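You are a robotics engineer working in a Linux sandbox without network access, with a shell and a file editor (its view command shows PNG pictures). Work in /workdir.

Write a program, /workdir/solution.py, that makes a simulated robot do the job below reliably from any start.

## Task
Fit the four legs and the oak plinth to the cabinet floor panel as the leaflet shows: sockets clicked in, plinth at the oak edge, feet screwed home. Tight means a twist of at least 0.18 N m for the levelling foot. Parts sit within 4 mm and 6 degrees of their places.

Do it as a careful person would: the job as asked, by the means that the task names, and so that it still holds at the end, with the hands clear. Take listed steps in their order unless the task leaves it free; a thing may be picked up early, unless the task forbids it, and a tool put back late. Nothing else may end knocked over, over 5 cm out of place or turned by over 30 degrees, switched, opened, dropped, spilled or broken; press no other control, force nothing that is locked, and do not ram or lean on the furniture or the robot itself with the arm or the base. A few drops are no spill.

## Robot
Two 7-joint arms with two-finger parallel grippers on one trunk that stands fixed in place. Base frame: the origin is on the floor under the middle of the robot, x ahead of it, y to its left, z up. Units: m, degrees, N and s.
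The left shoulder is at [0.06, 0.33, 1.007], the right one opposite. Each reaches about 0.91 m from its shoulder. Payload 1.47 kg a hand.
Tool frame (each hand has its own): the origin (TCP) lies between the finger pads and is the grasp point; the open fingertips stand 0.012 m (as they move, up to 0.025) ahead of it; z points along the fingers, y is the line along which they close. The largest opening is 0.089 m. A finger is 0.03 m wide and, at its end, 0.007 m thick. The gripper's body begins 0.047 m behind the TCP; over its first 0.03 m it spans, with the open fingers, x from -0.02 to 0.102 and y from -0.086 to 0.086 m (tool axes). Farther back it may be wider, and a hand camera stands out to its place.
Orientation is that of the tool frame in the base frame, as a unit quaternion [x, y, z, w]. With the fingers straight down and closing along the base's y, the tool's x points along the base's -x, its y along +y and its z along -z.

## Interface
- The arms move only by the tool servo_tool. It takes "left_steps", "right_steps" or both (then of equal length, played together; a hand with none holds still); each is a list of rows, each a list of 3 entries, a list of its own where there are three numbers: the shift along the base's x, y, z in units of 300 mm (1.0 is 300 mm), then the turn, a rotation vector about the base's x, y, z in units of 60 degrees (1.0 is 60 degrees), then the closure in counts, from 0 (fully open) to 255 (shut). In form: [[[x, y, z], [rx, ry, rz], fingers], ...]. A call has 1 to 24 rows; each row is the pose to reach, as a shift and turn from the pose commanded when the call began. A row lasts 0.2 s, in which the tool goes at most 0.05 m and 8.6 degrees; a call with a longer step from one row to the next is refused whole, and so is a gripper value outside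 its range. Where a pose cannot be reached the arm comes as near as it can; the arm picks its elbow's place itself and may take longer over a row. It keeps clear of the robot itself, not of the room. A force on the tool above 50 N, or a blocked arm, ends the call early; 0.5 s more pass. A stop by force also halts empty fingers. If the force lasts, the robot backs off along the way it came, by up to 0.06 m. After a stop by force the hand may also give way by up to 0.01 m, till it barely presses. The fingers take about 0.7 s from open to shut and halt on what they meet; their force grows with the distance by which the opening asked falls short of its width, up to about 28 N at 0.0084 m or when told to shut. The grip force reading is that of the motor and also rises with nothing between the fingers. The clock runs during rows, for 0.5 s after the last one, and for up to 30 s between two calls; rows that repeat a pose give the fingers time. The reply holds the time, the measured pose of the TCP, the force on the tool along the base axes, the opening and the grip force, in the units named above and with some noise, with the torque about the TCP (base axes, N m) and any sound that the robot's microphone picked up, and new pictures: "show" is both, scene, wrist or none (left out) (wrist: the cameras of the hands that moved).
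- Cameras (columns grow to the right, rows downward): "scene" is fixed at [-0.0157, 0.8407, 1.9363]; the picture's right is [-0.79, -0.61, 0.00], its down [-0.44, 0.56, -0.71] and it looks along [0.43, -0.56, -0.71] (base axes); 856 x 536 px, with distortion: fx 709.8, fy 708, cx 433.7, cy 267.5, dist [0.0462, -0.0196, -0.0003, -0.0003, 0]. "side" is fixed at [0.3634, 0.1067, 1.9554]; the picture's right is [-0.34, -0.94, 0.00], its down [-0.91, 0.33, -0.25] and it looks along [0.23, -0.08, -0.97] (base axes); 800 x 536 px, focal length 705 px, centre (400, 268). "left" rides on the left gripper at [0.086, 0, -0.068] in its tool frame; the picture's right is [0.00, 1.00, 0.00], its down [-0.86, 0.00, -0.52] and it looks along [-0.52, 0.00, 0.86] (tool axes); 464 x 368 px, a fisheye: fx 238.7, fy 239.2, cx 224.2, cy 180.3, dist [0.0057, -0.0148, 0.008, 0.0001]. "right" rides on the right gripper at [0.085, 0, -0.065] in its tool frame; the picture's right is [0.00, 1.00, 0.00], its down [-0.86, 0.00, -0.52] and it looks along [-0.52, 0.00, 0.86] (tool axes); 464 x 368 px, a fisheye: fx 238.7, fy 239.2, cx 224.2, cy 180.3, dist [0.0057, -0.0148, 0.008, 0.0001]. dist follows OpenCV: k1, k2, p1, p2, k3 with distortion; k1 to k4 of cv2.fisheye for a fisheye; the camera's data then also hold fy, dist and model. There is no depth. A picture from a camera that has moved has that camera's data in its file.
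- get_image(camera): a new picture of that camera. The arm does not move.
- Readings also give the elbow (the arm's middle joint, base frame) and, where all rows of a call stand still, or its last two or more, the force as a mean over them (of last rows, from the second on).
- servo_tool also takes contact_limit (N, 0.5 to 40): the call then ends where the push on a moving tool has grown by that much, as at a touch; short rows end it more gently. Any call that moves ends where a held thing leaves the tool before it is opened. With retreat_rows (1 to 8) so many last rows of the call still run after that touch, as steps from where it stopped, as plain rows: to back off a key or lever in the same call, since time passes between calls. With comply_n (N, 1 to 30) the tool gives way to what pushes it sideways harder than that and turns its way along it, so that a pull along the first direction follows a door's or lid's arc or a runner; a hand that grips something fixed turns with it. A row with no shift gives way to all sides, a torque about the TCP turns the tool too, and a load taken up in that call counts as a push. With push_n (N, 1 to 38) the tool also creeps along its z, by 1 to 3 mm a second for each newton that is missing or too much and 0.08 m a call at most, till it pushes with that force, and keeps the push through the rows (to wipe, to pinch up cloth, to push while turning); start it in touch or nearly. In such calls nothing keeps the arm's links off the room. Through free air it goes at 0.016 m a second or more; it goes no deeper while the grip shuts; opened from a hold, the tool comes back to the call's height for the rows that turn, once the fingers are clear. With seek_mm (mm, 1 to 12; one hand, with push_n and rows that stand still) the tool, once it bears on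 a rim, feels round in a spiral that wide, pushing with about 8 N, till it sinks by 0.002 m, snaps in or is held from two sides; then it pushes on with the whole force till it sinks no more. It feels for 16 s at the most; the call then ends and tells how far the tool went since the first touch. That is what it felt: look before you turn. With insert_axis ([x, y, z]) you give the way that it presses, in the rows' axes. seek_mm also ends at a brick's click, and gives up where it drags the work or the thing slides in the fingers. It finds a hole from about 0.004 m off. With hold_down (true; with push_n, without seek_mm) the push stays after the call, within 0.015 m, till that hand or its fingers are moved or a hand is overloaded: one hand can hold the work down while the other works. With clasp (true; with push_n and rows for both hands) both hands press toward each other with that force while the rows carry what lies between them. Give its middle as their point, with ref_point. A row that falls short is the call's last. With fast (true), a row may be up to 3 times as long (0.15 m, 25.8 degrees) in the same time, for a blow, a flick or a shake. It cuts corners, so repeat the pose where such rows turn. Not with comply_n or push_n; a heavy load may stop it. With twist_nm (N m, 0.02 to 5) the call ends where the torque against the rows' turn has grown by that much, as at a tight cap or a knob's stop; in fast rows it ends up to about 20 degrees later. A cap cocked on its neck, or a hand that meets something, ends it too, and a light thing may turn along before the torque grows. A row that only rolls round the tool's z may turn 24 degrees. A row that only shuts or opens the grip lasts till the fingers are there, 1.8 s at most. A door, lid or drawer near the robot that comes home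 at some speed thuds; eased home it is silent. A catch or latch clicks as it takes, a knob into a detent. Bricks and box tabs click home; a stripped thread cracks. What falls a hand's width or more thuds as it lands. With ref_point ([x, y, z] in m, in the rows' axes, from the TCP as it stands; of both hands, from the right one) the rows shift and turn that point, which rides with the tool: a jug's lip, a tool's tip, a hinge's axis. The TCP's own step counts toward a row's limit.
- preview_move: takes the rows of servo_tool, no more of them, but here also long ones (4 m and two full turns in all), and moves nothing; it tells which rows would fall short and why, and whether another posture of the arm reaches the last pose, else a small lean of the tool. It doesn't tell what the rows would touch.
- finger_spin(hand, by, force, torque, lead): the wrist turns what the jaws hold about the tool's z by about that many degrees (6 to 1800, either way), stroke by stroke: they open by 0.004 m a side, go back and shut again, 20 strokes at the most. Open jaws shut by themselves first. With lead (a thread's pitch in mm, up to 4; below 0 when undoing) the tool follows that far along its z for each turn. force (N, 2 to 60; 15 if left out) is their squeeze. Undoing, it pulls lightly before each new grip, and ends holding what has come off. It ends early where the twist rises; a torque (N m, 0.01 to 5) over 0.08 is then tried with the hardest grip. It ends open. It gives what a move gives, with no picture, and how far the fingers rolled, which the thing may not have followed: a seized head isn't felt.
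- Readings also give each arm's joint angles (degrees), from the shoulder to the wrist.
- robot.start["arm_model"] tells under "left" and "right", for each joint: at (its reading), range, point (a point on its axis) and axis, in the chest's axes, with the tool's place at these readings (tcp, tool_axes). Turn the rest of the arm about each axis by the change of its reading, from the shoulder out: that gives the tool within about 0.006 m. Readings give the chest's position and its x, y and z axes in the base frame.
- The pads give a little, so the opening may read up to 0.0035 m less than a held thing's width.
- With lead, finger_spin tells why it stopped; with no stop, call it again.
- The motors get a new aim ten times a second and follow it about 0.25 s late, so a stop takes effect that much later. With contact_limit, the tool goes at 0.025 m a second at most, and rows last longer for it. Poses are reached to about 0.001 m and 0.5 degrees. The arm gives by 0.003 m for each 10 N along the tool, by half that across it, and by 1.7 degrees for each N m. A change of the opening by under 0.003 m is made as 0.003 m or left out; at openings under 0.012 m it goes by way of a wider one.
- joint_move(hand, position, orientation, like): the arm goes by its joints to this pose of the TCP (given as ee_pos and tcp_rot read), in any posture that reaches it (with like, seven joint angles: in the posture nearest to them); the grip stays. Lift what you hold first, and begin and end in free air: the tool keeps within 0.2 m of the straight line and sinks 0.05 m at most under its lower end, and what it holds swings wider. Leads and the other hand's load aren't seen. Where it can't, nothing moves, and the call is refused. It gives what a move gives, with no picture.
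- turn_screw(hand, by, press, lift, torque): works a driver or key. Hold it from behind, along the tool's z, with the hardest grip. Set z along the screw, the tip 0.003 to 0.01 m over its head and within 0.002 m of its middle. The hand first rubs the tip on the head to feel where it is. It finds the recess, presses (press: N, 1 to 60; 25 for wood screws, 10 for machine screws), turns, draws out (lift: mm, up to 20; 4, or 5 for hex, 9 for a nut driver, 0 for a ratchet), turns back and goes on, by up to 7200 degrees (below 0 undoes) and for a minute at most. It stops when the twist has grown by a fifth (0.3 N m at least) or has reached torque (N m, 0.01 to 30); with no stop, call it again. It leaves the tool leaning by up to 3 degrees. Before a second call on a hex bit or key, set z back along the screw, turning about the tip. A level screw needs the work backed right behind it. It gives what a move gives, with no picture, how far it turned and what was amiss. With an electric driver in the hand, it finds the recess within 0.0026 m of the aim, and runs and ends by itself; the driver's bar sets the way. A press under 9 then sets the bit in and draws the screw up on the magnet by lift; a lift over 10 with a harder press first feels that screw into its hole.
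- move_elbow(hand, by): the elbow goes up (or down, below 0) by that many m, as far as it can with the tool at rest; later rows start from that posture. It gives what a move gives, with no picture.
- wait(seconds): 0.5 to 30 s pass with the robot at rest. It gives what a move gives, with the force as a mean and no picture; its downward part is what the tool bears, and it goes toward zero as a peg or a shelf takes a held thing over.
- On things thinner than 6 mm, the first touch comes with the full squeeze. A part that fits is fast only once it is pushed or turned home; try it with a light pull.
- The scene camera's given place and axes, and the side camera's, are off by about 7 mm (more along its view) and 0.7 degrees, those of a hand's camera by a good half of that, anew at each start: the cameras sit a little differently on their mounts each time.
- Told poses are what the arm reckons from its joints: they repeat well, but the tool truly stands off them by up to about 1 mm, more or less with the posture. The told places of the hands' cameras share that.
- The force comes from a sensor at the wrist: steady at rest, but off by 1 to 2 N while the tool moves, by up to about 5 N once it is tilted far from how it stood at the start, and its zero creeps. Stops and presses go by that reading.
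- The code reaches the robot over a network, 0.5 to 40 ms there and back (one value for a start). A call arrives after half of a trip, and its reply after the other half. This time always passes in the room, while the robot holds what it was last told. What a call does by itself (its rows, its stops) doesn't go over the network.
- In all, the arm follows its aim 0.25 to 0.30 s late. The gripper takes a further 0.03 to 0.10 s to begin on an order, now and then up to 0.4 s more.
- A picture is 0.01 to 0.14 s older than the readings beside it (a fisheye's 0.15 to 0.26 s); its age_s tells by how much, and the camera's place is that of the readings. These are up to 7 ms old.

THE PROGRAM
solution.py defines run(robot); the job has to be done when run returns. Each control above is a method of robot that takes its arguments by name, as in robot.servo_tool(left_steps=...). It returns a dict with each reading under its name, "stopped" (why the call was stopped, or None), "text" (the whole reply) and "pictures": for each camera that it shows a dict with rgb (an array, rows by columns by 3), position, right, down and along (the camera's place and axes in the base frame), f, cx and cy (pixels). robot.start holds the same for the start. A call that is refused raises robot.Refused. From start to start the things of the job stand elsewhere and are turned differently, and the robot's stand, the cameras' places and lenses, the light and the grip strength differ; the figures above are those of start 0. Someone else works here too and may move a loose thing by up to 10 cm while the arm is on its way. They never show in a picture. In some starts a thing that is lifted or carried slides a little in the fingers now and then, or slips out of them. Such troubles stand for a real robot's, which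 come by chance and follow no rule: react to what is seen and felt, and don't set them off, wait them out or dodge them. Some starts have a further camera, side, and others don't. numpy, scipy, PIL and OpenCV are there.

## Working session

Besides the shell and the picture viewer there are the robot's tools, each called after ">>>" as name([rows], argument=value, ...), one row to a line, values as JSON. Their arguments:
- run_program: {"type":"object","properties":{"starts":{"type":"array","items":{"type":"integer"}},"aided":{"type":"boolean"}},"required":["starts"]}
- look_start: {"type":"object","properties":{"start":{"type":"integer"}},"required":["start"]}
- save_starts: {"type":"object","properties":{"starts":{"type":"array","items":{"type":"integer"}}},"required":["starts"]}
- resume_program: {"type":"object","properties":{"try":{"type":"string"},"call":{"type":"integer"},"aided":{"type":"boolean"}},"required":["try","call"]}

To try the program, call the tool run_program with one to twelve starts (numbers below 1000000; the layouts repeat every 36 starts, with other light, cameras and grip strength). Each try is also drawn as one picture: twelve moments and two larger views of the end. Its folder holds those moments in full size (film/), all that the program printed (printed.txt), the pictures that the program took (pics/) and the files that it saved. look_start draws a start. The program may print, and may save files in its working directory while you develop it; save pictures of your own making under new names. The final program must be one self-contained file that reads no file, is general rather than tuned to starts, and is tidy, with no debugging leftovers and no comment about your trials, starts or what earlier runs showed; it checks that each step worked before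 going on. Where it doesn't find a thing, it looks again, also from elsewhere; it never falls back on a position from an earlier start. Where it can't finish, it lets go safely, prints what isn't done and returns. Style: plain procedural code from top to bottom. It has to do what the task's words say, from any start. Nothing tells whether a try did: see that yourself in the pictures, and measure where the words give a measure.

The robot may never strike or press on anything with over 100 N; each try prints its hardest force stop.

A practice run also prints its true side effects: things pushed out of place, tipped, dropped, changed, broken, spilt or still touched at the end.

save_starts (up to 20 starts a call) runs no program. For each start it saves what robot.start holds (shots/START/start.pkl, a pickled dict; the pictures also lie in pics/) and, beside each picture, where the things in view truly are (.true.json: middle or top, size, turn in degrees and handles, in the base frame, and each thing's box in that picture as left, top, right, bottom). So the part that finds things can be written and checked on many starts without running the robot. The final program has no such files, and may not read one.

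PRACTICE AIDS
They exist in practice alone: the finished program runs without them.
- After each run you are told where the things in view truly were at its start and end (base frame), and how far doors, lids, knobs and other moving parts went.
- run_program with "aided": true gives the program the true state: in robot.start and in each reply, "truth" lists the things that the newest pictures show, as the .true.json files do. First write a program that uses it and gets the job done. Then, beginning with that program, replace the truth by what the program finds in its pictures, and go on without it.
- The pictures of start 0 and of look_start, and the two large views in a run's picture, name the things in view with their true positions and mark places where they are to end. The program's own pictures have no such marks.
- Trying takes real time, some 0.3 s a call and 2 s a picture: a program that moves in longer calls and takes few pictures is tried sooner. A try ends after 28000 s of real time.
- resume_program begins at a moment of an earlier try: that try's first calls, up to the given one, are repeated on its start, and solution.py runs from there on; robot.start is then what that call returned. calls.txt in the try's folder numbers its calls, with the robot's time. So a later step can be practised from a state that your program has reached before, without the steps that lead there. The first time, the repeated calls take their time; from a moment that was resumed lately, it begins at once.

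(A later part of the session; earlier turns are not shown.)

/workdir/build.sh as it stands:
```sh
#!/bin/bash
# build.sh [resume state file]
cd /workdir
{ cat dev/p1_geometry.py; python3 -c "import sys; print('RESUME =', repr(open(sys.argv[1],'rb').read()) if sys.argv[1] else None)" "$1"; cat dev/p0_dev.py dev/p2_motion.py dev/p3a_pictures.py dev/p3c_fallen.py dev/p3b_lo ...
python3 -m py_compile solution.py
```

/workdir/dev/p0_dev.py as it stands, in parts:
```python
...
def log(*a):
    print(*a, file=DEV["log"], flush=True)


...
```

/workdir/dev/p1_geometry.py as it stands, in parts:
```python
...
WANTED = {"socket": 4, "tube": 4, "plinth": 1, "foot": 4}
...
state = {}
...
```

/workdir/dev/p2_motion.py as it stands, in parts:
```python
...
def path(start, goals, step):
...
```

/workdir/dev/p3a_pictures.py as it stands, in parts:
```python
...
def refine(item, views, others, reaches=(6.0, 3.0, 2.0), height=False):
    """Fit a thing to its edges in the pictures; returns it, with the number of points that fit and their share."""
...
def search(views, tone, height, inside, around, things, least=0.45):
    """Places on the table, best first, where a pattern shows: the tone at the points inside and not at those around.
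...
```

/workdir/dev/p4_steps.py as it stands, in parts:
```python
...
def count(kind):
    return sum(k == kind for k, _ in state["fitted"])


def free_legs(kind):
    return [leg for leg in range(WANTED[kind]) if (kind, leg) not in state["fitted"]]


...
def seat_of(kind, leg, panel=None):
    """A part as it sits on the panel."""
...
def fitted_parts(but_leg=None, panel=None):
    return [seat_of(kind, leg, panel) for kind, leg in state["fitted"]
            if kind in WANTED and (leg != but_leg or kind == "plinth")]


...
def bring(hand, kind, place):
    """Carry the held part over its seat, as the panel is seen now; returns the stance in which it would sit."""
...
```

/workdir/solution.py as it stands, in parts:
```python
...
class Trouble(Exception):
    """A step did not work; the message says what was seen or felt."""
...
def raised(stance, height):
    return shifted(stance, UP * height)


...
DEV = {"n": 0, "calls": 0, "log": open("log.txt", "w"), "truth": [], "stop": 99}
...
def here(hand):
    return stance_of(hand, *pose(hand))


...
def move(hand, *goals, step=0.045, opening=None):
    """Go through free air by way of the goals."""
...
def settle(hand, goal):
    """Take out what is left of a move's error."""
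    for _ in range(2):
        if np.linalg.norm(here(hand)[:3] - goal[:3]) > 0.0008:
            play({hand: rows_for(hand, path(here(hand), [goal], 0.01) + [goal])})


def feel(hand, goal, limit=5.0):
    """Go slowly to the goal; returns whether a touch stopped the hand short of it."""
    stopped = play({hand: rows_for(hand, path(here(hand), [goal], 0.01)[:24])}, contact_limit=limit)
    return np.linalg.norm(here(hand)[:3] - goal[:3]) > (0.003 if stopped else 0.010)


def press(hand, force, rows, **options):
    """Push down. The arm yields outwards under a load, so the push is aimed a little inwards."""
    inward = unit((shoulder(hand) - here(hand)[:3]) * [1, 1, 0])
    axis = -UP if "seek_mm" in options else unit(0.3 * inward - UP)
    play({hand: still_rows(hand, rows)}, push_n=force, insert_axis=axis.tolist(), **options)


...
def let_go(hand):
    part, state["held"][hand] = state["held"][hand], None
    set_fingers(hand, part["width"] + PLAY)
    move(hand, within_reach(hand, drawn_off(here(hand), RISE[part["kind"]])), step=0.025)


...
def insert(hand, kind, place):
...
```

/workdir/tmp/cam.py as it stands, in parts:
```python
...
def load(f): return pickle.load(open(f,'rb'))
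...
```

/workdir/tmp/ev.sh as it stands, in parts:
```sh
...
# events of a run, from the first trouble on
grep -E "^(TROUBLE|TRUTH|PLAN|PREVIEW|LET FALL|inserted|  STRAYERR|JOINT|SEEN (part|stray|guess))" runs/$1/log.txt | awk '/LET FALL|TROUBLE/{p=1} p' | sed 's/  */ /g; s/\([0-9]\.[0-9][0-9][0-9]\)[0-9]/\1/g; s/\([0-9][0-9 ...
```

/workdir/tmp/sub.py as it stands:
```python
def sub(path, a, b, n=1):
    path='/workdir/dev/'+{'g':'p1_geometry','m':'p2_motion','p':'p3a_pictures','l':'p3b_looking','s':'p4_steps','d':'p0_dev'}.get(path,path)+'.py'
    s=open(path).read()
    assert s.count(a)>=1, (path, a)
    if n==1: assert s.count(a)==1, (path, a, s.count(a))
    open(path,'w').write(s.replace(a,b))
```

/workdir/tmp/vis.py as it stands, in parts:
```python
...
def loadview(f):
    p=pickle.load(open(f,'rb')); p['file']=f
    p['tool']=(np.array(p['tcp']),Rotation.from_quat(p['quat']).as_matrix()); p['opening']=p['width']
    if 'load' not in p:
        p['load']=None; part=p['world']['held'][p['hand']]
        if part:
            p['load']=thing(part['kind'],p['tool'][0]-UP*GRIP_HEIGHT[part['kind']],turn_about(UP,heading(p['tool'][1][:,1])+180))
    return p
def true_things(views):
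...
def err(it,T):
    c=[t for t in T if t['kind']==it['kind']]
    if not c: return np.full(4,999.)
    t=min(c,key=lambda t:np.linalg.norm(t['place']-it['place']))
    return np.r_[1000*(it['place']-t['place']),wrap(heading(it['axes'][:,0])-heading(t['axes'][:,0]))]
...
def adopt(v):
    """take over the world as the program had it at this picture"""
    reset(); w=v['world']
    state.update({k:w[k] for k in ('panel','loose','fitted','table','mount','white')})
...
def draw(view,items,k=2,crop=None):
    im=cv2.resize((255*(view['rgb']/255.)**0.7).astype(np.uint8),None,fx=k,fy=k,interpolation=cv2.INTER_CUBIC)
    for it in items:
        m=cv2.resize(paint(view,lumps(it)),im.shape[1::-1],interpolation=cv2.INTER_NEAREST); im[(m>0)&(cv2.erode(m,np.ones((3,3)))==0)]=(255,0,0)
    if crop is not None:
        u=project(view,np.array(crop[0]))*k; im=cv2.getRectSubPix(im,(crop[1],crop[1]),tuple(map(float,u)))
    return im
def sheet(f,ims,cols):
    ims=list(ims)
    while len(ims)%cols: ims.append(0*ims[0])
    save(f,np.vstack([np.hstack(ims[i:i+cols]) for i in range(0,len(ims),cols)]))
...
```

```bash
cd /workdir; python3 - <<'E'
import glob,re,pickle,os
import numpy as np
nfull=0; takes={'plinth':0,'tube':0,'foot':0,'socket':0}; slips=dict.fromkeys(takes,0)
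for f in sorted(glob.glob('runs/*/log.txt')):
    L=open(f).read().split('\n'); d=os.path.dirname(f)
    for i,l in enumerate(L):
        m=re.match(r'PLAN (?:righting )?(\w+)',l)
        if m and m[1] in takes: takes[m[1]]+=1
        m=re.match(r'TROUBLE the (\w+) slipped out',l)
        if m and not any('LET FALL' in x for x in L[i-3:i]):
            slips[m[1]]+=1
            prev=[x for x in L[:i] if re.match(r'\s+#\d+ t=',x)]
            k=max(j for j in range(i) if L[j].startswith('PLAN'))
            calls=[x for x in L[k:i] if re.match(r'\s+#\d+ t=',x)]
            g=[j for j,x in enumerate(calls) if re.search(r' g (2\d|1[5-9])',x)]
            nxt=[int(re.search(r'picture (\d+)',x)[1]) for x in L[i:] if 'picture' in x and 'survey' in x][:4]
            seen=set()
            for n in nxt:
                for p in glob.glob(d+'/v_%03d_*'%n):
                    for t in pickle.load(open(p,'rb'))['truth']:
                        if m[1] in t['name'] and (m[1]=='plinth' or t['tilt']>3): seen.add((*t['centre'],t['tilt']))
            print(d[5:],m[1],'call after grip',len(calls)-g[0]-1 if g else None,re.search(r'\[(\S+ \S+ \S+)',prev[-1])[1],list(seen)[:2])
print(takes,slips)
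E
```

```text
018_start100 plinth call after grip 1 0.7142 -0.4468 0.8870 [(0.715, -0.419, 0.788, 0)]
018_start104 foot call after grip 2 0.7395 -0.3241 0.9595 [(0.715, -0.391, 0.763, 67)]
018_start104 foot call after grip 2 0.5782 -0.1803 0.9603 [(0.715, -0.391, 0.763, 67), (0.547, -0.355, 0.757, 180)]
018_start104 foot call after grip 2 0.6631 -0.3102 0.9605 []
018_start107 plinth call after grip 1 0.7135 -0.4469 0.9015 [(0.713, -0.418, 0.788, 0)]
022_start104 plinth call after grip 1 0.7137 -0.4472 0.8882 [(0.714, -0.405, 0.767, 53)]
022_start107 tube call after grip 2 0.7236 -0.1851 0.9617 []
022_start115 plinth call after grip 2 0.7066 -0.4266 0.9608 [(0.733, -0.387, 0.769, 42)]
024_start122 tube call after grip 2 0.7150 -0.1508 0.9605 [(0.632, -0.102, 0.773, 90)]
024_start124 tube call after grip 2 0.6488 -0.1915 0.9610 []
025_start54 plinth call after grip 1 0.7147 -0.4455 0.8878 [(0.715, -0.419, 0.788, 0)]
026_start131 foot call after grip 4 0.6901 -0.3204 0.8200 [(0.717, -0.316, 0.757, 180)]
{'plinth': 88, 'tube': 255, 'foot': 243, 'socket': 247} {'plinth': 5, 'tube': 3, 'foot': 4, 'socket': 0}
```

```bash
cd /workdir; for s in 129 130 131 133 134 136; do echo == $s; grep -E "^(TRUTH|PLAN (righting|plinth)|LET FALL|inserted plinth|TROUBLE|SEEN sag)" runs/026_start$s/log.txt | awk '/LET FALL|TROUBLE/{p=1} p' | sed 's/  */ /g; s/\([0-9]\.[0-9][0-9][0-9]\)[0-9]/\1/g; s/\([0-9][0-9]\)\.[0-9][0-9]* /\1 /g' | sed "s/('plinth', \[0.55[0-9], -0.01[0-9], 0.798\], 0),* *//" | grep -v "slipped" | cut -c1-130; done
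```

```text
== 129
LET FALL plinth [ 0.683 -0.373 0.959 -15 -0.098 -0.128]
TRUTH [('plinth', [0.722, -0.42, 0.801], 9)]
PLAN plinth 0 right [ 0.722 -0.447 0.806 -2.349 -3.938 7.399] [ 0.531 -0.014 0.808 -90 0. -0. ]
SEEN sag plinth [ 0.53 -0.014 0.913] -0.5 40 0.83 err [1. 0.6 0.1] 0.5
inserted plinth off [ 0.000 -0.000 -0.001 -0.367 -0.320 -0.327] False
LET FALL foot [ 0.573 -0.318 0.961 1.604 -0.229 0.003]
TRUTH [('foot', [0.572, -0.321, 0.763], 67)]
TROUBLE the foot is not seen where it was
TRUTH [('foot', [0.572, -0.321, 0.763], 67)]
PLAN righting foot right [ 0.582 -0.318 0.765 14 -15. 0. ] [ 0.63 -0.32 0.768 67 55 0. ] 0.053
TRUTH []
== 130
LET FALL plinth [ 0.713 -0.446 0.888 -0.000 0.114 -0.114]
TRUTH [('plinth', [0.72, -0.417, 0.798], 4)]
PLAN plinth 0 right [ 0.720 -0.442 0.808 -0.865 -3.908 -1.499] [ 0.530 -0.015 0.808 -90 0. -0. ]
SEEN sag plinth [ 0.529 -0.015 0.911] 0.2 63 0.93 err [-0. 0.8 0.9] 0.2
inserted plinth off [-0.000 -0.000 0.000 -0.069 -0.162 -0.000] False
LET FALL foot [ 0.688 -0.154 0.961 15 -0.045 -0.340]
TRUTH [('foot', [0.603, -0.046, 0.775], 180)]
PLAN righting foot right [ 0.604 -0.036 0.805 80. -30. 0. ] [ 0.629 -0.32 0.774 88 65. 0. ] 0.035
TRUTH [('foot', [0.631, -0.291, 0.763], 67)]
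PLAN righting foot right [ 0.630 -0.280 0.765 84 -15. 0. ] [ 0.629 -0.32 0.768 66 52 0. ] 0.053
TRUTH []
== 131
LET FALL plinth [ 0.680 -0.367 0.961 -16 0.259 -0.193]
TRUTH [('plinth', [0.701, -0.42, 0.788], 0)]
PLAN plinth 0 right [ 0.700 -0.446 0.796 -0.376 -0.072 -0.199] [ 0.530 -0.015 0.808 -90 0. -0. ]
SEEN sag plinth [ 0.530 -0.014 0.914] 0.3 46 0.87 err [1.5 0.2 1.2] 0.3
inserted plinth off [-0.000 0. -0.002 -0.110 0.001 -0.324] False
LET FALL foot [ 0.662 -0.272 0.959 5.615 -0.092 0.463]
TRUTH [('foot', [0.698, -0.189, 0.766], 156)]
PLAN righting foot right [ 0.695 -0.189 0.792 20. 10. 0. ] [ 0.689 -0.32 0.783 0.900 10. 0. ] 0.035
TROUBLE the fingers did not close on the foot
TRUTH [('foot', [0.699, -0.19, 0.766], 156)]
PLAN righting foot right [ 0.696 -0.186 0.792 -60. 15. 0. ] [ 0.689 -0.32 0.783 0.900 15. 0. ] 0.035
TROUBLE the fingers did not close on the foot
TRUTH [('foot', [0.697, -0.192, 0.766], 158)]
PLAN righting foot right [ 0.694 -0.193 0.792 40. 15. 0. ] [ 0.689 -0.32 0.783 0.900 15. 0. ] 0.035
TRUTH [('foot', [0.717, -0.316, 0.757], 180)]
PLAN righting foot right [ 0.718 -0.308 0.782 80. -30. 0. ] [ 0.629 -0.32 0.772 88 65. 0. ] 0.035
TRUTH [('foot', [0.629, -0.301, 0.763], 69)]
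PLAN righting foot right [ 0.628 -0.291 0.768 90 -20. 0. ] [ 0.629 -0.32 0.768 66 47 0. ] 0.053
TRUTH []
== 133
LET FALL plinth [ 0.684 -0.373 0.960 -14 -0.098 -0.128]
TRUTH [('plinth', [0.706, -0.198, 0.784], 107), ('foot', [0.563, -0.291, 0.763], 67), ('foot', [0.633, -0.294, 0.763], 67)]
PLAN righting plinth right [ 0.613 -0.206 0.799 -90 -35. 0. ] [ 0.69 -0.38 0.785 83 72 0. ] 0.041
TRUTH [('plinth', [0.597, -0.353, 0.78], 0), ('foot', [0.563, -0.291, 0.763], 67), ('foot', [0.633, -0.294, 0.763], 67)]
PLAN plinth 0 right [ 0.601 -0.327 0.815 -6.134 15 -0.349] [ 0.530 -0.016 0.832 89 15. -0. ]
SEEN sag plinth [ 0.531 -0.060 0.884] -0.5 102 0.94 err [ 2.2 2.1 -0.4] -0.5
inserted plinth off [-0.001 -0.000 -0.001 -0.196 -0.046 0.063] False
LET FALL foot [ 0.768 -0.177 0.959 13 32 -0.125]
TRUTH [('foot', [0.563, -0.291, 0.763], 67), ('foot', [0.633, -0.294, 0.763], 67), ('foot', [0.902, -0.442, 0.757], 180)]
PLAN righting foot right [ 0.558 -0.273 0.780 -76 30. 0. ] [ 0.75 -0.32 0.781 -87 -37 0. ] 0.053
TRUTH [('foot', [0.633, -0.294, 0.763], 67), ('foot', [0.902, -0.442, 0.757], 180)]
PLAN righting foot right [ 0.628 -0.283 0.767 124 -20. 0. ] [ 0.66 -0.32 0.768 -43 46 0. ] 0.053
TRUTH [('foot', [0.902, -0.442, 0.757], 180)]
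PLAN righting foot right [ 0.891 -0.441 0.785 -0. 35. 0. ] [ 0.66 -0.32 0.787 0.945 35. 0. ] 0.035
TRUTH []
PLAN righting foot right [ 0.675 -0.312 0.784 60. -30. 0. ] [ 0.66 -0.32 0.771 88 65. 0. ] 0.035
TRUTH [('foot', [0.659, -0.302, 0.763], 65)]
PLAN righting foot right [ 0.660 -0.290 0.766 87 -20. 0. ] [ 0.66 -0.32 0.768 44 50 0. ] 0.053
TRUTH []
== 134
LET FALL plinth [ 0.683 -0.375 0.962 -15 -0.051 -0.469]
TRUTH [('plinth', [0.715, -0.41, 0.771], 55)]
PLAN plinth 0 right [ 0.713 -0.416 0.798 -3.855 2.730 -54.947] [ 0.53 -0.015 0.809 -90 0. -0. ]
SEEN sag plinth [ 0.529 -0.017 0.914 ] -0.8 40 0.77 err [ 1.3 -1. 2. ] 0.2
inserted plinth off [-0.000 0.000 -0.000 0.377 -0.082 0.405 ] False
LET FALL foot [ 0.588 -0.151 0.960 18 -0.245 -0.075]
TRUTH [('foot', [0.578, -0.209, 0.757], 180)]
PLAN righting foot right [ 0.585 -0.207 0.787 0. -30. 0. ] [ 0.63 -0.32 0.773 89 65. 0. ] 0.035
TRUTH [('foot', [0.629, -0.295, 0.763], 69)]
PLAN righting foot right [ 0.628 -0.284 0.768 92 -20. 0. ] [ 0.629 -0.32 0.769 67 48 0. ] 0.053
TRUTH []
== 136
LET FALL plinth [ 0.713 -0.446 0.961 -0.114 -0.114 0.343]
TRUTH [('plinth', [0.717, -0.405, 0.767], 53)]
PLAN plinth 0 right [ 0.716 -0.394 0.806 0.430 14 -52.632] [ 0.530 -0.015 0.832 -90 15. -0. ]
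SEEN sag plinth [0.530 0.029 0.883] -0.5 92 0.95 err [ 1.3 0.8 -1.4] -0.5
inserted plinth off [-0.000 -0.000 -0.001 0.312 -0.297 -0.028] False
LET FALL foot [ 0.572 -0.271 0.960 6.651 0.101 -0.235]
TRUTH [('foot', [0.612, -0.286, 0.757], 180)]
PLAN righting foot right [ 0.620 -0.285 0.782 0. -30. 0. ] [ 0.630 -0.32 0.771 89 65. 0. ] 0.035
TRUTH [('foot', [0.636, -0.303, 0.763], 69)]
PLAN righting foot right [ 0.634 -0.292 0.765 94 -10. 0. ] [ 0.630 -0.32 0.768 67 59 0. ] 0.053
TRUTH []
TROUBLE the foot did not go in
TROUBLE the right hand fell short of its way
TROUBLE the right hand fell short of its way
TROUBLE the right hand fell short of its way
```

```bash
cd /workdir; grep -m1 -A14 "PLAN plinth 0 right \[ 0.714[0-9]* -0.365" runs/026_start135/log.txt | sed 's/  */ /g; s/ q .*//' | cut -c1-170; ls runs/026_start135/ | grep -E "bring" | tail -4; cat > tmp/a.py <<'E'
from vis import *
fs=sorted(glob.glob('runs/026_start135/v_*bring.pkl'))[8]; V=sorted(glob.glob('runs/026_start135/v_*.pkl')); k=V.index(fs)
ims=[]
for f in [V[k-12],V[k-11],V[k-10],fs]:
    v=loadview(f); adopt(v); ims.append(draw(v,[v['load']] if v['load'] else [p for p in state['loose'] if p['kind']=='plinth'],k=1)); print([(t['centre'],t['tilt'],t['yaw']) for t in v['truth'] if 'plinth' in t['name']], v['load'] and v['load']['place'])
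sheet('a.png',ims,2)
E
cd tmp; python3 a.py
```

```text
PLAN plinth 0 right [ 0.7146 -0.365 0.8088 1.505 25.4737 61.4742] [ 0.5309 -0.0158 0.8206 89.3936 25. -0. ]
 #320 t=602.6 R n=17 [0.7170 -0.4437 0.8519 1.8 25.4 61.8] F [0.2, -0.5, 0.7] Tz 0.04 w 0.0355 g 0.2
 #321 t=604.2 R n=1 [0.7160 -0.4234 0.8398 1.3 25.6 61.5] F [0.1, -0.1, 0.4] Tz 0.02 w 0.0355 g 0.1
 #322 t=608.3 R n=7 [0.7143 -0.3641 0.8082 1.6 25.6 61.4] F [0.4, 0.2, 0.2] Tz 0.04 w 0.0355 g 0.1 cont=5.0
 #323 t=609.3 R n=2 [0.7145 -0.3652 0.8093 1.6 25.6 61.4] F [0.4, 0.1, 0.6] Tz 0.03 w 0.0355 g 0.1
 #324 t=610.6 R n=1 [0.7149 -0.3645 0.8100 1.2 25.1 61.9] F [1.2, 0.5, 4.4] Tz -0.12 w 0.016 g 28.1
 #325 t=612.2 R n=5 [0.7138 -0.3652 0.8978 1.3 25.2 60.7] F [0.2, -0.2, -2.5] Tz 0.03 w 0.016 g 27.6
 #326 t=617.4 R n=23 [0.5301 -0.0908 0.9605 89.3 25.1 0.2] F [0.3, 0.3, -2.6] Tz 0.02 w 0.016 g 28.3
 #327 t=618.2 R n=1 [0.5303 -0.0909 0.9606 89.3 25.1 0.4] F [0.0, 0.1, -2.8] Tz 0.0 w 0.016 g 27.3
 #329 picture 58 right bring
TILTED plinth [ 0.556 -0.09 0.939] 179
SEEN sag plinth [ 0.5299 -0.0899 0.8855] -0.6 91 0.82 err [-54.1 0.5 -13.5] -179.6
SEEN panel panel [ 0.6321 -0.0172 0.7586] -0.5 196 0.99 err [ 1.1 -0.2 0.6] 0.5
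 #330 t=622.0 R n=8 [0.5311 -0.0164 0.9126 89.9 24.8 -0.3] F [0.1, 0.0, -2.7] Tz 0.01 w 0.016 g 28.1
 #331 t=625.9 R n=9 [0.5311 -0.0160 0.8307 89.4 24.8 -0.3] F [-0.1, 0.4, -2.4] Tz 0.0 w 0.016 g 27.6 cont=4.0
v_058_r_bring.pkl
v_075_r_bring.pkl
v_092_r_bring.pkl
v_109_r_bring.pkl
[([0.715, -0.356, 0.776], 116, 1.0)] None
[([0.715, -0.356, 0.776], 116, 1.0)] None
[([0.715, -0.356, 0.776], 116, 1.0)] None
[([0.556, -0.09, 0.939], 179, 89.0)] [ 0.5317 -0.091   0.8985]
```

View /workdir/tmp/a.png

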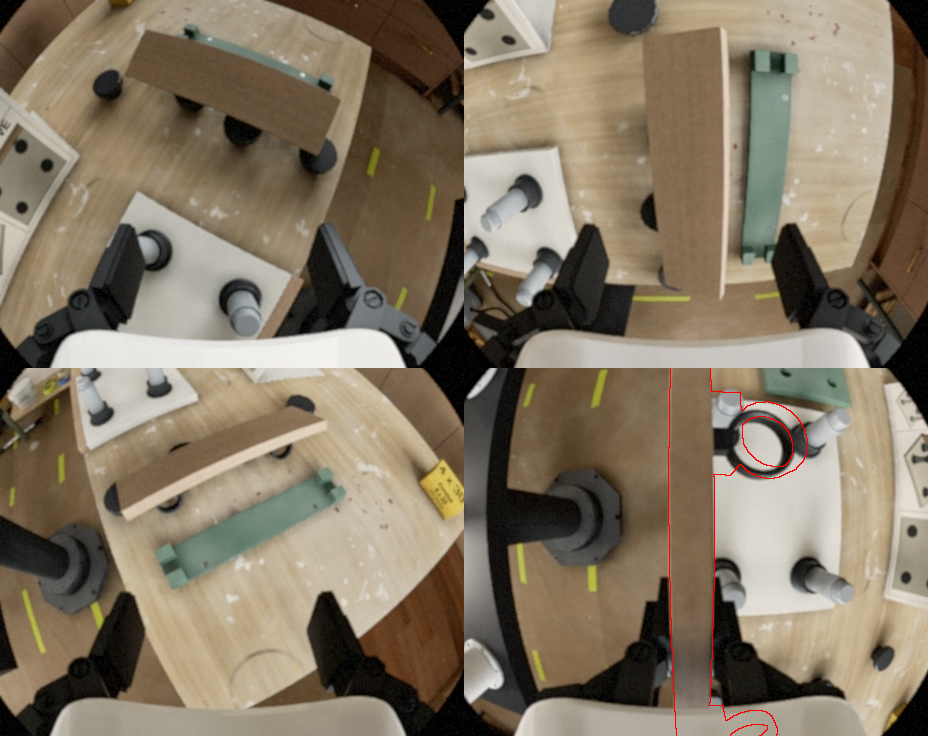

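```bash
cd /workdir; python3 - <<'E'
import sys; sys.path.insert(0,'tmp')
from sub import sub
sub('s','''    for limit in (4.0, 6.0):
        if here(hand)[2] > entered:
            feel(hand, raised(place, -0.003), limit)
    if here(hand)[2] > entered:
        press(hand, 9.0, 4, seek_mm=6)
    if here(hand)[2] > entered + 0.002:
        raise Trouble(f"the {kind} did not go in")
''','''    for limit in (4.0, 7.0, 10.0):
        if here(hand)[2] > entered:
            feel(hand, raised(place, -0.003), limit)
    if here(hand)[2] > entered + 0.002:
        press(hand, 9.0, 4, seek_mm=6)
    if here(hand)[2] > entered + 0.002:
        if kind == "foot":  # its thread may have caught, so that it would pull the tube out with it
            settle(hand, raised(place, here(hand)[2] - place[2]))
            let_go(hand)
        raise Trouble(f"the {kind} does not seem to have gone in")
''')
sub('s','move(hand, raised(place, 0.035))','move(hand, raised(place, 0.055))')
sub('l','least = 0.42 if','least = 0.35 if')
E
cat > dev/x_sag.py <<'E'


DEV["brings"] = {}
plain_bring = bring


def bring(hand, kind, place):
    place = plain_bring(hand, kind, place)
    n = DEV["brings"][kind] = DEV["brings"].get(kind, 0) + 1
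    return raised(place, -DEV["sags"].get((kind, n), 0.0))
E
./build.sh && cat dev/x_sag.py >> solution.py; cat >> solution.py <<'E'
DEV["sags"] = {("foot",1):0.010, ("foot",2):0.010, ("foot",3):0.010, ("foot",4):0.010, ("tube",2):0.020, ("socket",2):0.012}
E
```

```text
(no output)
```

>>> run_program(starts=[135,137,138,139], aided=true)

```text
start 135: the program ran to its end; ended at 2984 s after 1306 calls; force stops 0; side effects: none; picture: runs/027_start135/film.png
truly, at the start (base frame, m): cabinet floor panel middle [0.695, -0.088, 0.749], turned -85.0 degrees; leg tube middle [0.695, 0.114, 0.787], turned -116.0 degrees; leg tube middle [0.597, 0.121, 0.787], turned -107.0 degrees; leg tube middle [0.584, 0.245, 0.787], turned -61.0 degrees; leg tube middle [0.561, 0.321, 0.787], turned -93.0 degrees; oak plinth middle [0.715, -0.419, 0.788], turned 0.0 degrees; leg socket middle [0.682, 0.283, 0.766], turned -90.0 degrees; levelling foot middle [0.559, -0.323, 0.757], turned -80.0 degrees; leg socket middle [0.682, 0.197, 0.766], turned -90.0 degrees; levelling foot middle [0.667, -0.311, 0.757], turned -88.0 degrees; leg socket middle [0.768, 0.283, 0.766], turned -90.0 degrees; levelling foot middle [0.758, -0.332, 0.757], turned -88.0 degrees; leg socket middle [0.768, 0.197, 0.766], turned -90.0 degrees; levelling foot middle [0.902, -0.29, 0.757], turned -115.0 degrees
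truly, at the end (base frame, m): cabinet floor panel middle [0.632, -0.018, 0.749], turned -92.0 degrees; leg tube middle [0.694, -0.115, 0.811], turned -140.0 degrees; leg tube middle [0.569, -0.112, 0.811], turned -133.0 degrees; leg tube middle [0.698, 0.075, 0.811], turned -84.0 degrees; leg tube middle [0.575, 0.078, 0.811], turned -106.0 degrees; oak plinth middle [0.558, -0.016, 0.798], turned -92.0 degrees; leg socket middle [0.574, 0.078, 0.766], turned -124.0 degrees; levelling foot middle [0.569, -0.112, 0.903], turned -52.0 degrees; leg socket middle [0.693, -0.115, 0.766], turned -133.0 degrees; levelling foot middle [0.569, -0.112, 0.869], turned -61.0 degrees; leg socket middle [0.698, 0.075, 0.766], turned -117.0 degrees; levelling foot middle [0.575, 0.078, 0.869], turned -48.0 degrees; leg socket middle [0.569, -0.112, 0.766], turned -126.0 degrees; levelling foot middle [0.698, 0.075, 0.869], turned -32.0 degrees
the socket does not seem to have gone in; looking again
the tube does not seem to have gone in; looking again
the foot does not seem to have gone in; looking again
the foot does not seem to have gone in; looking again
the foot does not seem to have gone in; looking again
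the foot does not seem to have gone in; looking again
no foot can be brought to its place; looking again
no foot can be brought to its place; looking again
no foot can be brought to its place; looking again
no foot can be brought to its place; looking again
no foot can be brought to its place; looking again
no foot can be brought to its place; looking again
Not done: 1 x foot, 4 x tight

start 137: the program ran to its end; ended at 1569 s after 803 calls; force stops 0; side effects: none; picture: runs/027_start137/film.png
truly, at the start (base frame, m): cabinet floor panel middle [0.734, -0.082, 0.749], turned -81.0 degrees; leg tube middle [0.626, 0.12, 0.787], turned -99.0 degrees; leg tube middle [0.616, 0.219, 0.787], turned -89.0 degrees; leg tube middle [0.553, 0.268, 0.787], turned -89.0 degrees; leg tube middle [0.704, 0.376, 0.787], turned -96.0 degrees; oak plinth middle [0.715, -0.419, 0.788], turned 0.0 degrees; leg socket middle [0.682, 0.283, 0.766], turned -90.0 degrees; levelling foot middle [0.565, -0.34, 0.757], turned -87.0 degrees; leg socket middle [0.682, 0.197, 0.766], turned -90.0 degrees; levelling foot middle [0.644, -0.333, 0.757], turned -86.0 degrees; leg socket middle [0.768, 0.283, 0.766], turned -90.0 degrees; levelling foot middle [0.73, -0.308, 0.757], turned -67.0 degrees; leg socket middle [0.768, 0.197, 0.766], turned -90.0 degrees; levelling foot middle [0.88, -0.329, 0.757], turned -63.0 degrees
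truly, at the end (base frame, m): cabinet floor panel middle [0.631, -0.019, 0.749], turned -91.0 degrees; leg tube middle [0.693, -0.115, 0.811], turned 150.0 degrees; leg tube middle [0.698, 0.075, 0.811], turned 159.0 degrees; leg tube middle [0.573, 0.077, 0.811], turned 165.0 degrees; leg tube middle [0.569, -0.113, 0.811], turned 118.0 degrees; oak plinth middle [0.557, -0.017, 0.798], turned -91.0 degrees; leg socket middle [0.693, -0.115, 0.766], turned -134.0 degrees; levelling foot middle [0.693, -0.115, 0.86], turned -147.0 degrees; leg socket middle [0.573, 0.078, 0.766], turned -117.0 degrees; levelling foot middle [0.573, 0.077, 0.86], turned -129.0 degrees; leg socket middle [0.569, -0.112, 0.766], turned -165.0 degrees; levelling foot middle [0.569, -0.113, 0.86], turned -145.0 degrees; leg socket middle [0.697, 0.075, 0.766], turned -111.0 degrees; levelling foot middle [0.698, 0.075, 0.86], turned -121.0 degrees
the socket does not seem to have gone in; looking again
the tube does not seem to have gone in; looking again
the foot does not seem to have gone in; looking again
the foot does not seem to have gone in; looking again
the foot does not seem to have gone in; looking again
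the foot does not seem to have gone in; looking again
All four legs and the plinth are fitted.

start 138: the program ran to its end; ended at 1670 s after 831 calls; force stops 0; side effects: none; picture: runs/027_start138/film.png
truly, at the start (base frame, m): cabinet floor panel middle [0.733, -0.074, 0.749], turned -105.0 degrees; leg tube middle [0.58, 0.137, 0.787], turned -81.0 degrees; leg tube middle [0.571, 0.204, 0.787], turned -94.0 degrees; leg tube middle [0.652, 0.349, 0.787], turned -86.0 degrees; leg tube middle [0.553, 0.294, 0.787], turned -113.0 degrees; oak plinth middle [0.715, -0.419, 0.788], turned 0.0 degrees; leg socket middle [0.682, 0.283, 0.766], turned -90.0 degrees; levelling foot middle [0.58, -0.298, 0.757], turned -96.0 degrees; leg socket middle [0.682, 0.197, 0.766], turned -90.0 degrees; levelling foot middle [0.664, -0.321, 0.757], turned -79.0 degrees; leg socket middle [0.768, 0.283, 0.766], turned -90.0 degrees; levelling foot middle [0.754, -0.322, 0.757], turned -106.0 degrees; leg socket middle [0.768, 0.197, 0.766], turned -90.0 degrees; levelling foot middle [0.868, -0.34, 0.757], turned -97.0 degrees
truly, at the end (base frame, m): cabinet floor panel middle [0.631, -0.016, 0.749], turned -91.0 degrees; leg tube middle [0.57, -0.11, 0.811], turned -169.0 degrees; leg tube middle [0.695, -0.112, 0.811], turned 152.0 degrees; leg tube middle [0.572, 0.079, 0.811], turned 172.0 degrees; leg tube middle [0.696, 0.078, 0.811], turned 159.0 degrees; oak plinth middle [0.558, -0.015, 0.798], turned -91.0 degrees; leg socket middle [0.57, -0.11, 0.766], turned -82.0 degrees; levelling foot middle [0.695, -0.112, 0.86], turned -175.0 degrees; leg socket middle [0.694, -0.112, 0.766], turned -123.0 degrees; levelling foot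 middle [0.57, -0.11, 0.86], turned -126.0 degrees; leg socket middle [0.696, 0.078, 0.766], turned -46.0 degrees; levelling foot middle [0.572, 0.079, 0.86], turned -157.0 degrees; leg socket middle [0.572, 0.08, 0.766], turned -90.0 degrees; levelling foot middle [0.696, 0.078, 0.86], turned -159.0 degrees
the socket does not seem to have gone in; looking again
the tube does not seem to have gone in; looking again
the foot does not seem to have gone in; looking again
the foot does not seem to have gone in; looking again
the foot does not seem to have gone in; looking again
the foot does not seem to have gone in; looking again
All four legs and the plinth are fitted.

start 139: the program ran to its end; ended at 2100 s after 990 calls; force stops 0; side effects: pl foot1 on the floor; picture: runs/027_start139/film.png
truly, at the start (base frame, m): cabinet floor panel middle [0.713, -0.055, 0.749], turned -84.0 degrees; leg tube middle [0.596, 0.168, 0.787], turned -92.0 degrees; leg tube middle [0.578, 0.23, 0.787], turned -89.0 degrees; leg tube middle [0.58, 0.291, 0.787], turned -82.0 degrees; leg tube middle [0.642, 0.389, 0.787], turned -74.0 degrees; oak plinth middle [0.715, -0.419, 0.788], turned 0.0 degrees; leg socket middle [0.682, 0.283, 0.766], turned -90.0 degrees; levelling foot middle [0.558, -0.311, 0.757], turned -90.0 degrees; leg socket middle [0.682, 0.197, 0.766], turned -90.0 degrees; levelling foot middle [0.661, -0.278, 0.757], turned -87.0 degrees; leg socket middle [0.768, 0.283, 0.766], turned -90.0 degrees; levelling foot middle [0.761, -0.306, 0.757], turned -79.0 degrees; leg socket middle [0.768, 0.197, 0.766], turned -90.0 degrees; levelling foot middle [0.899, -0.287, 0.757], turned -50.0 degrees
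truly, at the end (base frame, m): cabinet floor panel middle [0.632, -0.015, 0.749], turned -90.0 degrees; leg tube middle [0.572, -0.11, 0.811], turned -158.0 degrees; leg tube middle [0.695, -0.111, 0.811], turned -134.0 degrees; leg tube middle [0.697, 0.079, 0.811], turned -109.0 degrees; leg tube middle [0.572, 0.08, 0.811], turned -108.0 degrees; oak plinth middle [0.559, -0.014, 0.798], turned -90.0 degrees; leg socket middle [0.696, 0.079, 0.766], turned -114.0 degrees; levelling foot middle [0.572, -0.11, 0.869], turned -71.0 degrees; leg socket middle [0.572, 0.08, 0.766], turned -111.0 degrees; levelling foot middle [-0.331, -0.412, 0.017], turned -18.0 degrees; leg socket middle [0.695, -0.111, 0.766], turned -75.0 degrees; levelling foot middle [0.695, -0.111, 0.869], turned -56.0 degrees; leg socket middle [0.571, -0.11, 0.766], turned -124.0 degrees; levelling foot middle [0.572, 0.08, 0.869], turned -51.0 degrees
the socket does not seem to have gone in; looking again
the tube does not seem to have gone in; looking again
the foot does not seem to have gone in; looking again
the foot does not seem to have gone in; looking again
the right hand fell short of its way; looking again
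the right hand fell short of its way; looking again
the foot does not seem to have gone in; looking again
the foot does not seem to have gone in; looking again
no foot can be brought to its place; looking again
no foot can be brought to its place; looking again
no foot can be brought to its place; looking again
no foot can be brought to its place; looking again
no foot can be brought to its place; looking again
no foot can be brought to its place; looking again
Not done: 1 x foot, 4 x tight
```

```bash
cd /workdir; for s in 135 139; do echo == $s; grep -E "^(PLAN (righting|foot)|inserted foot|TROUBLE|SEEN (loose|guess|stray) foot|  STRAYERR|TILTED)" runs/027_start$s/log.txt | awk '/PLAN foot/{p=1} /no foot can/{n++} p&&n<1' | sed 's/  */ /g; s/\([0-9]\.[0-9][0-9][0-9]\)[0-9]/\1/g; s/\([0-9][0-9]\)\.[0-9][0-9]* /\1 /g' | grep -v -E "loose foot \[ [0-9.]* -0.[2-5].* 0.7[34]" | uniq | cut -c1-100 | head -62; done
```

```text
== 135
PLAN foot 0 right [ 0.757 -0.332 0.771 -0.230 0. 0. ] [ 0.572 0.080 0.882 38 0. 0. ]
TROUBLE the foot does not seem to have gone in
SEEN loose foot [0.447 0.312 0.740] 0.0 19 0.21 err [-124 234 -111.5] 0.0
SEEN loose foot [1.073 0.102 0.740] 0.0 28 0.44 err [171 392 0.5] 0.0
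SEEN guess foot [0.572 0.076 0.852] 0.0 0 0.69
 STRAYERR guess [ 0.7 -1.5 0.8] lean 0/0
SEEN stray foot [0.573 0.078 0.852] 0.0 0 0.68
 STRAYERR stray [1.7 0.4 0.3] lean 0/0
PLAN foot 0 left [ 0.573 0.078 0.883 -26 0. 0. ] [ 0.572 0.078 0.882 -26 0. 0. ]
inserted foot off [0.001 0.000 0.001 0.114 0.111 0.025] False
PLAN foot 1 right [ 0.667 -0.311 0.771 1.761 0. 0. ] [ 0.570 -0.111 0.882 23 0. 0. ]
TROUBLE the foot does not seem to have gone in
SEEN loose foot [0.445 0.314 0.740] 0.0 30 0.33 err [-126 236 -111.5] 0.0
SEEN loose foot [1.072 0.102 0.740] 0.0 27 0.41 err [170 392. 0.5] 0.0
SEEN guess foot [ 0.568 -0.080 0.783] 64 0 0.68
 STRAYERR guess [ -7.8 16 -85.7] lean 91/0
SEEN stray foot [ 0.548 -0.086 0.775] -39 0 0.63
 STRAYERR stray [ -8.5 15 -87.9] lean 72/0
SEEN guess foot [ 0.564 -0.078 0.784] -115 0 0.63
 STRAYERR guess [-11 17 -84.5] lean 90/0
SEEN stray foot [ 0.566 -0.097 0.796] -127 0 0.64
 STRAYERR stray [ -3.4 13 -89.1] lean 175/0
SEEN guess foot [ 0.570 -0.112 0.849] 0.0 0 0.69
 STRAYERR guess [ 1.5 -0.1 -2.6] lean 0/0
SEEN stray foot [ 0.581 -0.094 0.773] 30 0 0.69
 STRAYERR stray [ -1.1 9.2 -89.7] lean 68/0
PLAN foot 1 right [ 0.559 -0.323 0.771 0.722 0. 0. ] [ 0.569 -0.111 0.882 23 0. 0. ]
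TROUBLE the foot does not seem to have gone in
SEEN loose foot [0.446 0.313 0.740] 0.0 33 0.36 err [-125 234 -111.5] 0.0
SEEN loose foot [1.072 0.101 0.740] 0.0 30 0.45 err [170 391 0.5] 0.0
SEEN guess foot [ 0.567 -0.080 0.784] 64 0 0.70
 STRAYERR guess [ -9.3 16 -85. ] lean 90/0
SEEN stray foot [ 0.562 -0.096 0.758] 0.0 0 0.63
 STRAYERR stray [ -6.4 15 -93.4] lean 0/0
SEEN guess foot [ 0.568 -0.110 0.848] 0.0 0 0.63
 STRAYERR guess [-0.9 1.2 -3.4] lean 0/0
SEEN stray foot [ 0.569 -0.112 0.849] 0.0 0 0.67
 STRAYERR stray [ 0.7 -0.9 -2.6] lean 0/0
SEEN guess foot [ 0.576 -0.077 0.782] 41 0 0.64
 STRAYERR guess [ -4.9 23 -85. ] lean 86/0
SEEN stray foot [ 0.566 -0.098 0.794] 45 0 0.64
 STRAYERR stray [ -3. 13 -91.3] lean 178/0
SEEN guess foot [ 0.567 -0.078 0.784 ] 63 0 0.61
 STRAYERR guess [ -9.3 18 -85.2] lean 90/0
SEEN stray foot [ 0.581 -0.098 0.776] -7.4 0 0.62
 STRAYERR stray [ -3.5 16. -85.8] lean 68/0
SEEN guess foot [ 0.546 -0.072 0.775] 2.3 0 0.70
 STRAYERR guess [-38 39 -88. ] lean 71/0
SEEN stray foot [ 0.562 -0.097 0.793] -151 0 0.64
 STRAYERR stray [ -6.3 15 -92.5] lean 178/0
SEEN guess foot [ 0.561 -0.099 0.792] 135 0 0.68
 STRAYERR guess [ -7.2 12 -93.6] lean 178/0
SEEN stray foot [ 0.566 -0.097 0.794] 45 0 0.66
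 STRAYERR stray [ -3. 14 -91.9] lean 178/0
SEEN guess foot [ 0.569 -0.110 0.846] 0.0 0 0.68
 STRAYERR guess [ 0.8 1.5 -5.7] lean 0/0
SEEN stray foot [ 0.569 -0.111 0.848] 0.0 0 0.67
 STRAYERR stray [ 0.5 0.4 -3.7] lean 0/0
PLAN foot 1 right [ 0.569 -0.111 0.879 23 0. 0. ] [ 0.569 -0.111 0.882 23 0. 0. ]
inserted foot off [-0.000 -0.000 -0.003 -0.271 0.112 -0.022] False
PLAN foot 2 right [ 0.901 -0.290 0.771 -7.285 46. 0. ] [ 0.696 0.076 0.882 72 46. 0. ]
TROUBLE the foot does not seem to have gone in
== 139
PLAN foot 1 right [ 0.558 -0.310 0.770 2.182 0. 0. ] [ 0.571 -0.111 0.881 23 0. 0. ]
TROUBLE the foot does not seem to have gone in
SEEN guess foot [ 0.569 -0.079 0.786] 62 0 0.73
 STRAYERR guess [ -9.9 17. -82.9] lean 91/0
SEEN stray foot [ 0.575 -0.081 0.782] 63 0 0.67
 STRAYERR stray [ -3.9 15 -86.9] lean 92/0
PLAN foot 1 right [ 0.660 -0.278 0.770 4.930 0. 0. ] [ 0.571 -0.111 0.881 23 0. 0. ]
TROUBLE the foot does not seem to have gone in
SEEN guess foot [ 0.568 -0.079 0.785] -116 0 0.72
 STRAYERR guess [-10 17 -83.7] lean 91/0
SEEN stray foot [ 0.551 -0.084 0.789] 179 0 0.65
 STRAYERR stray [-37. 27 -81.5] lean 97/0
SEEN guess foot [ 0.576 -0.082 0.783] -119 0 0.72
 STRAYERR guess [ -4. 14 -85.8] lean 91/0
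SEEN stray foot [ 0.572 -0.082 0.783] 79 0 0.69
 STRAYERR stray [ -2.7 13 -85.2] lean 89/0
PLAN foot 1 right [ 0.760 -0.305 0.770 2.014 0. 0. ] [ 0.571 -0.111 0.881 23 0. 0. ]
TROUBLE the right hand fell short of its way
TILTED foot [-0.331 -0.412 0.017] 180
SEEN guess foot [ 0.572 -0.115 0.851] 0.0 0 0.72
 STRAYERR guess [-1.3 -0.7 -0.8] lean 0/2
TILTED foot [-0.331 -0.412 0.017] 180
SEEN stray foot [ 0.574 -0.115 0.851] 0.0 0 0.78
 STRAYERR stray [ 0. -0.5 -0.9] lean 0/2
SEEN guess foot [0.549 0.018 0.777] -0.6 0 0.67
 STRAYERR guess [-38 131. -87. ] lean 74/0
TILTED foot [-0.331 -0.412 0.017] 180
SEEN stray foot [0.550 0.017 0.779 ] 1.3 0 0.61
 STRAYERR stray [-38. 129 -86.1] lean 77/0
SEEN guess foot [ 0.577 -0.082 0.784] 57 0 0.63
 STRAYERR guess [ -3.6 15 -84.3] lean 90/0
TILTED foot [-0.331 -0.412 0.017] 180
SEEN stray foot [ 0.577 -0.081 0.782] 53 0 0.67
 STRAYERR stray [ -4.9 16 -86.2] lean 90/0
PLAN foot 1 left [ 0.574 -0.115 0.882 -40 0. 0. ] [ 0.571 -0.111 0.881 -60 0. 0. ]
inserted foot off [ 0.002 -0.004 0.001 19 -0.120 0.322 ] False
PLAN foot 3 right [ 0.758 -0.305 0.770 1.980 0. 0. ] [ 0.695 -0.112 0.881 18 0. 0. ]
TILTED foot [-0.331 -0.412 0.017] 180
TROUBLE the foot does not seem to have gone in
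TILTED foot [-0.331 -0.412 0.017] 180
SEEN guess foot [ 0.695 -0.111 0.851] 0.0 0 0.80
 STRAYERR guess [-0.5 0.9 -0.6] lean 0/0
TILTED foot [-0.331 -0.412 0.017] 180
SEEN stray foot [ 0.696 -0.111 0.851] 0.0 0 0.83
 STRAYERR stray [ 0. 1. -0.9] lean 0/0
SEEN guess foot [0.548 0.019 0.777 ] -1.0 0 0.65
 STRAYERR guess [-41 133 -87.3] lean 74/2
TILTED foot [-0.331 -0.412 0.017] 180
SEEN stray foot [0.550 0.027 0.776] -15 0 0.62
 STRAYERR stray [-39 144 -87.2] lean 74/2
SEEN guess foot [ 0.578 -0.081 0.786] -129 0 0.64
 STRAYERR guess [ -6.2 18 -82.7] lean 90/2
TILTED foot [-0.331 -0.412 0.017] 180
SEEN stray foot [ 0.572 -0.080 0.785] -104 0 0.68
 STRAYERR stray [ -5.8 16 -83.9] lean 92/2
PLAN foot 3 right [ 0.696 -0.111 0.882 18 0. 0. ] [ 0.695 -0.110 0.881 19 0. 0. ]
inserted foot off [ 0.000 -0.001 0.000 -0.279 0.226 -0.037] False
PLAN foot 0 right [ 0.898 -0.285 0.770 3.004 39. 0. ] [ 0.571 0.079 0.881 -1.339 39. 0. ]
TILTED foot [-0.331 -0.412 0.017] 180
TROUBLE the foot does not seem to have gone in
TILTED foot [-0.331 -0.412 0.017] 180
SEEN guess foot [0.572 0.079 0.851] 0.0 0 0.72
```

```bash
cd /workdir; cat > tmp/seat.py <<'E'
from vis import *
for d in sorted(glob.glob('runs/027*'))+sorted(glob.glob('runs/02[46]*')):
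    F=sorted(glob.glob(d+'/v_*.pkl')); groups=[]; 
    for i,f in enumerate(F):
        if i>12 and 'survey' in f and 'survey' not in F[i-1] and 'closer' not in F[i-1] and all('survey' in g for g in F[i:i+4]): groups.append(F[i:i+4])
    o=''
    for G in groups[:8]:
        V=[loadview(f) for f in G]; adopt(V[-1]); T=true_things(V)
        kind=next((k for k in WANTED if count(k)<WANTED[k]),None)
        if kind in (None,'plinth'): continue
        o+=' | '+kind[0]
        for leg in free_legs(kind):
            s=seat_of(kind,leg); there=np.linalg.norm(err(s,T)[:3])<6
            p,g,sh=refine(s,V,fitted_parts()); o+=' %s%.2f'%('*' if there else '',sh)+('/%d'%g if there else '')
    print(d[5:],o[:330])
E
cd tmp; python3 seat.py
```

```text
027_start135  | s 0.11 0.08 0.13 | t 0.23 0.25 0.24 | f *1.00/61 0.05 0.21 0.10 | f *0.86/67 0.20 0.06 | f *0.85/60 0.21 0.06 | f *0.99/131 0.23
027_start137  | s 0.09 0.09 0.13 | t 0.36 0.20 0.12 | f *1.00/59 0.09 0.16 0.12 | f *0.97/71 0.17 0.04 | f 0.16 *1.00/133 | f *0.98/126
027_start138  | s 0.05 0.21 0.06 | t 0.31 0.19 0.26 | f *1.00/57 0.11 0.13 0.08 | f *0.92/72 0.18 0.04 | f 0.20 *1.00/137 | f *0.98/122
027_start139  | s 0.11 0.00 0.13 | t 0.27 0.29 0.25 | f 0.14 *1.00/75 0.13 0.19 | f 0.08 *0.84/64 0.20 0.21 | f 0.19 *1.00/79 0.16 0.15 | f 0.13 0.21 *0.99/137 | f *0.97/56 0.17
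024_start121 
024_start122  | t 0.23 0.22 0.26 0.31 | t 0.28 | f 0.13 0.10 0.21 0.12 | f 0.04 0.18 0.05 | f 0.05 0.17 0.03 | f 0.10 0.08 | f 0.06 0.08
024_start123 
024_start124  | t 0.29 0.22 0.37 | f 0.17 0.12 0.24 0.06 | f 0.00 0.21 0.10 | f 0.20
024_start125  | f 0.17 0.30 0.15 0.10 | f 0.16 0.24 0.21 0.12 | f 0.13 0.23 0.18 0.09 | f 0.17 0.22 0.17 0.11 | f 0.21 0.20 0.20 0.09
024_start126 
024_start127  | f 0.10 *0.95/69 0.14 0.10 | f 0.12 *0.96/70 0.15 0.05 | f 0.14 0.11 0.13 | f 0.05 0.12
024_start128 
026_start129  | f 0.04 0.15 0.05 | f 0.19 0.07 | f 0.05
026_start130  | f 0.11 0.26 0.07 | f 0.19
026_start131  | f 0.04 0.13 0.14 | f 0.15
026_start132 
026_start133  | f 0.08 0.19 0.15 | f 0.17 0.20 | f 0.23
026_start134  | f 0.44 0.16 0.04 | f 0.03
026_start135 
026_start136  | f 0.10 0.16 0.07 | f 0.03
```

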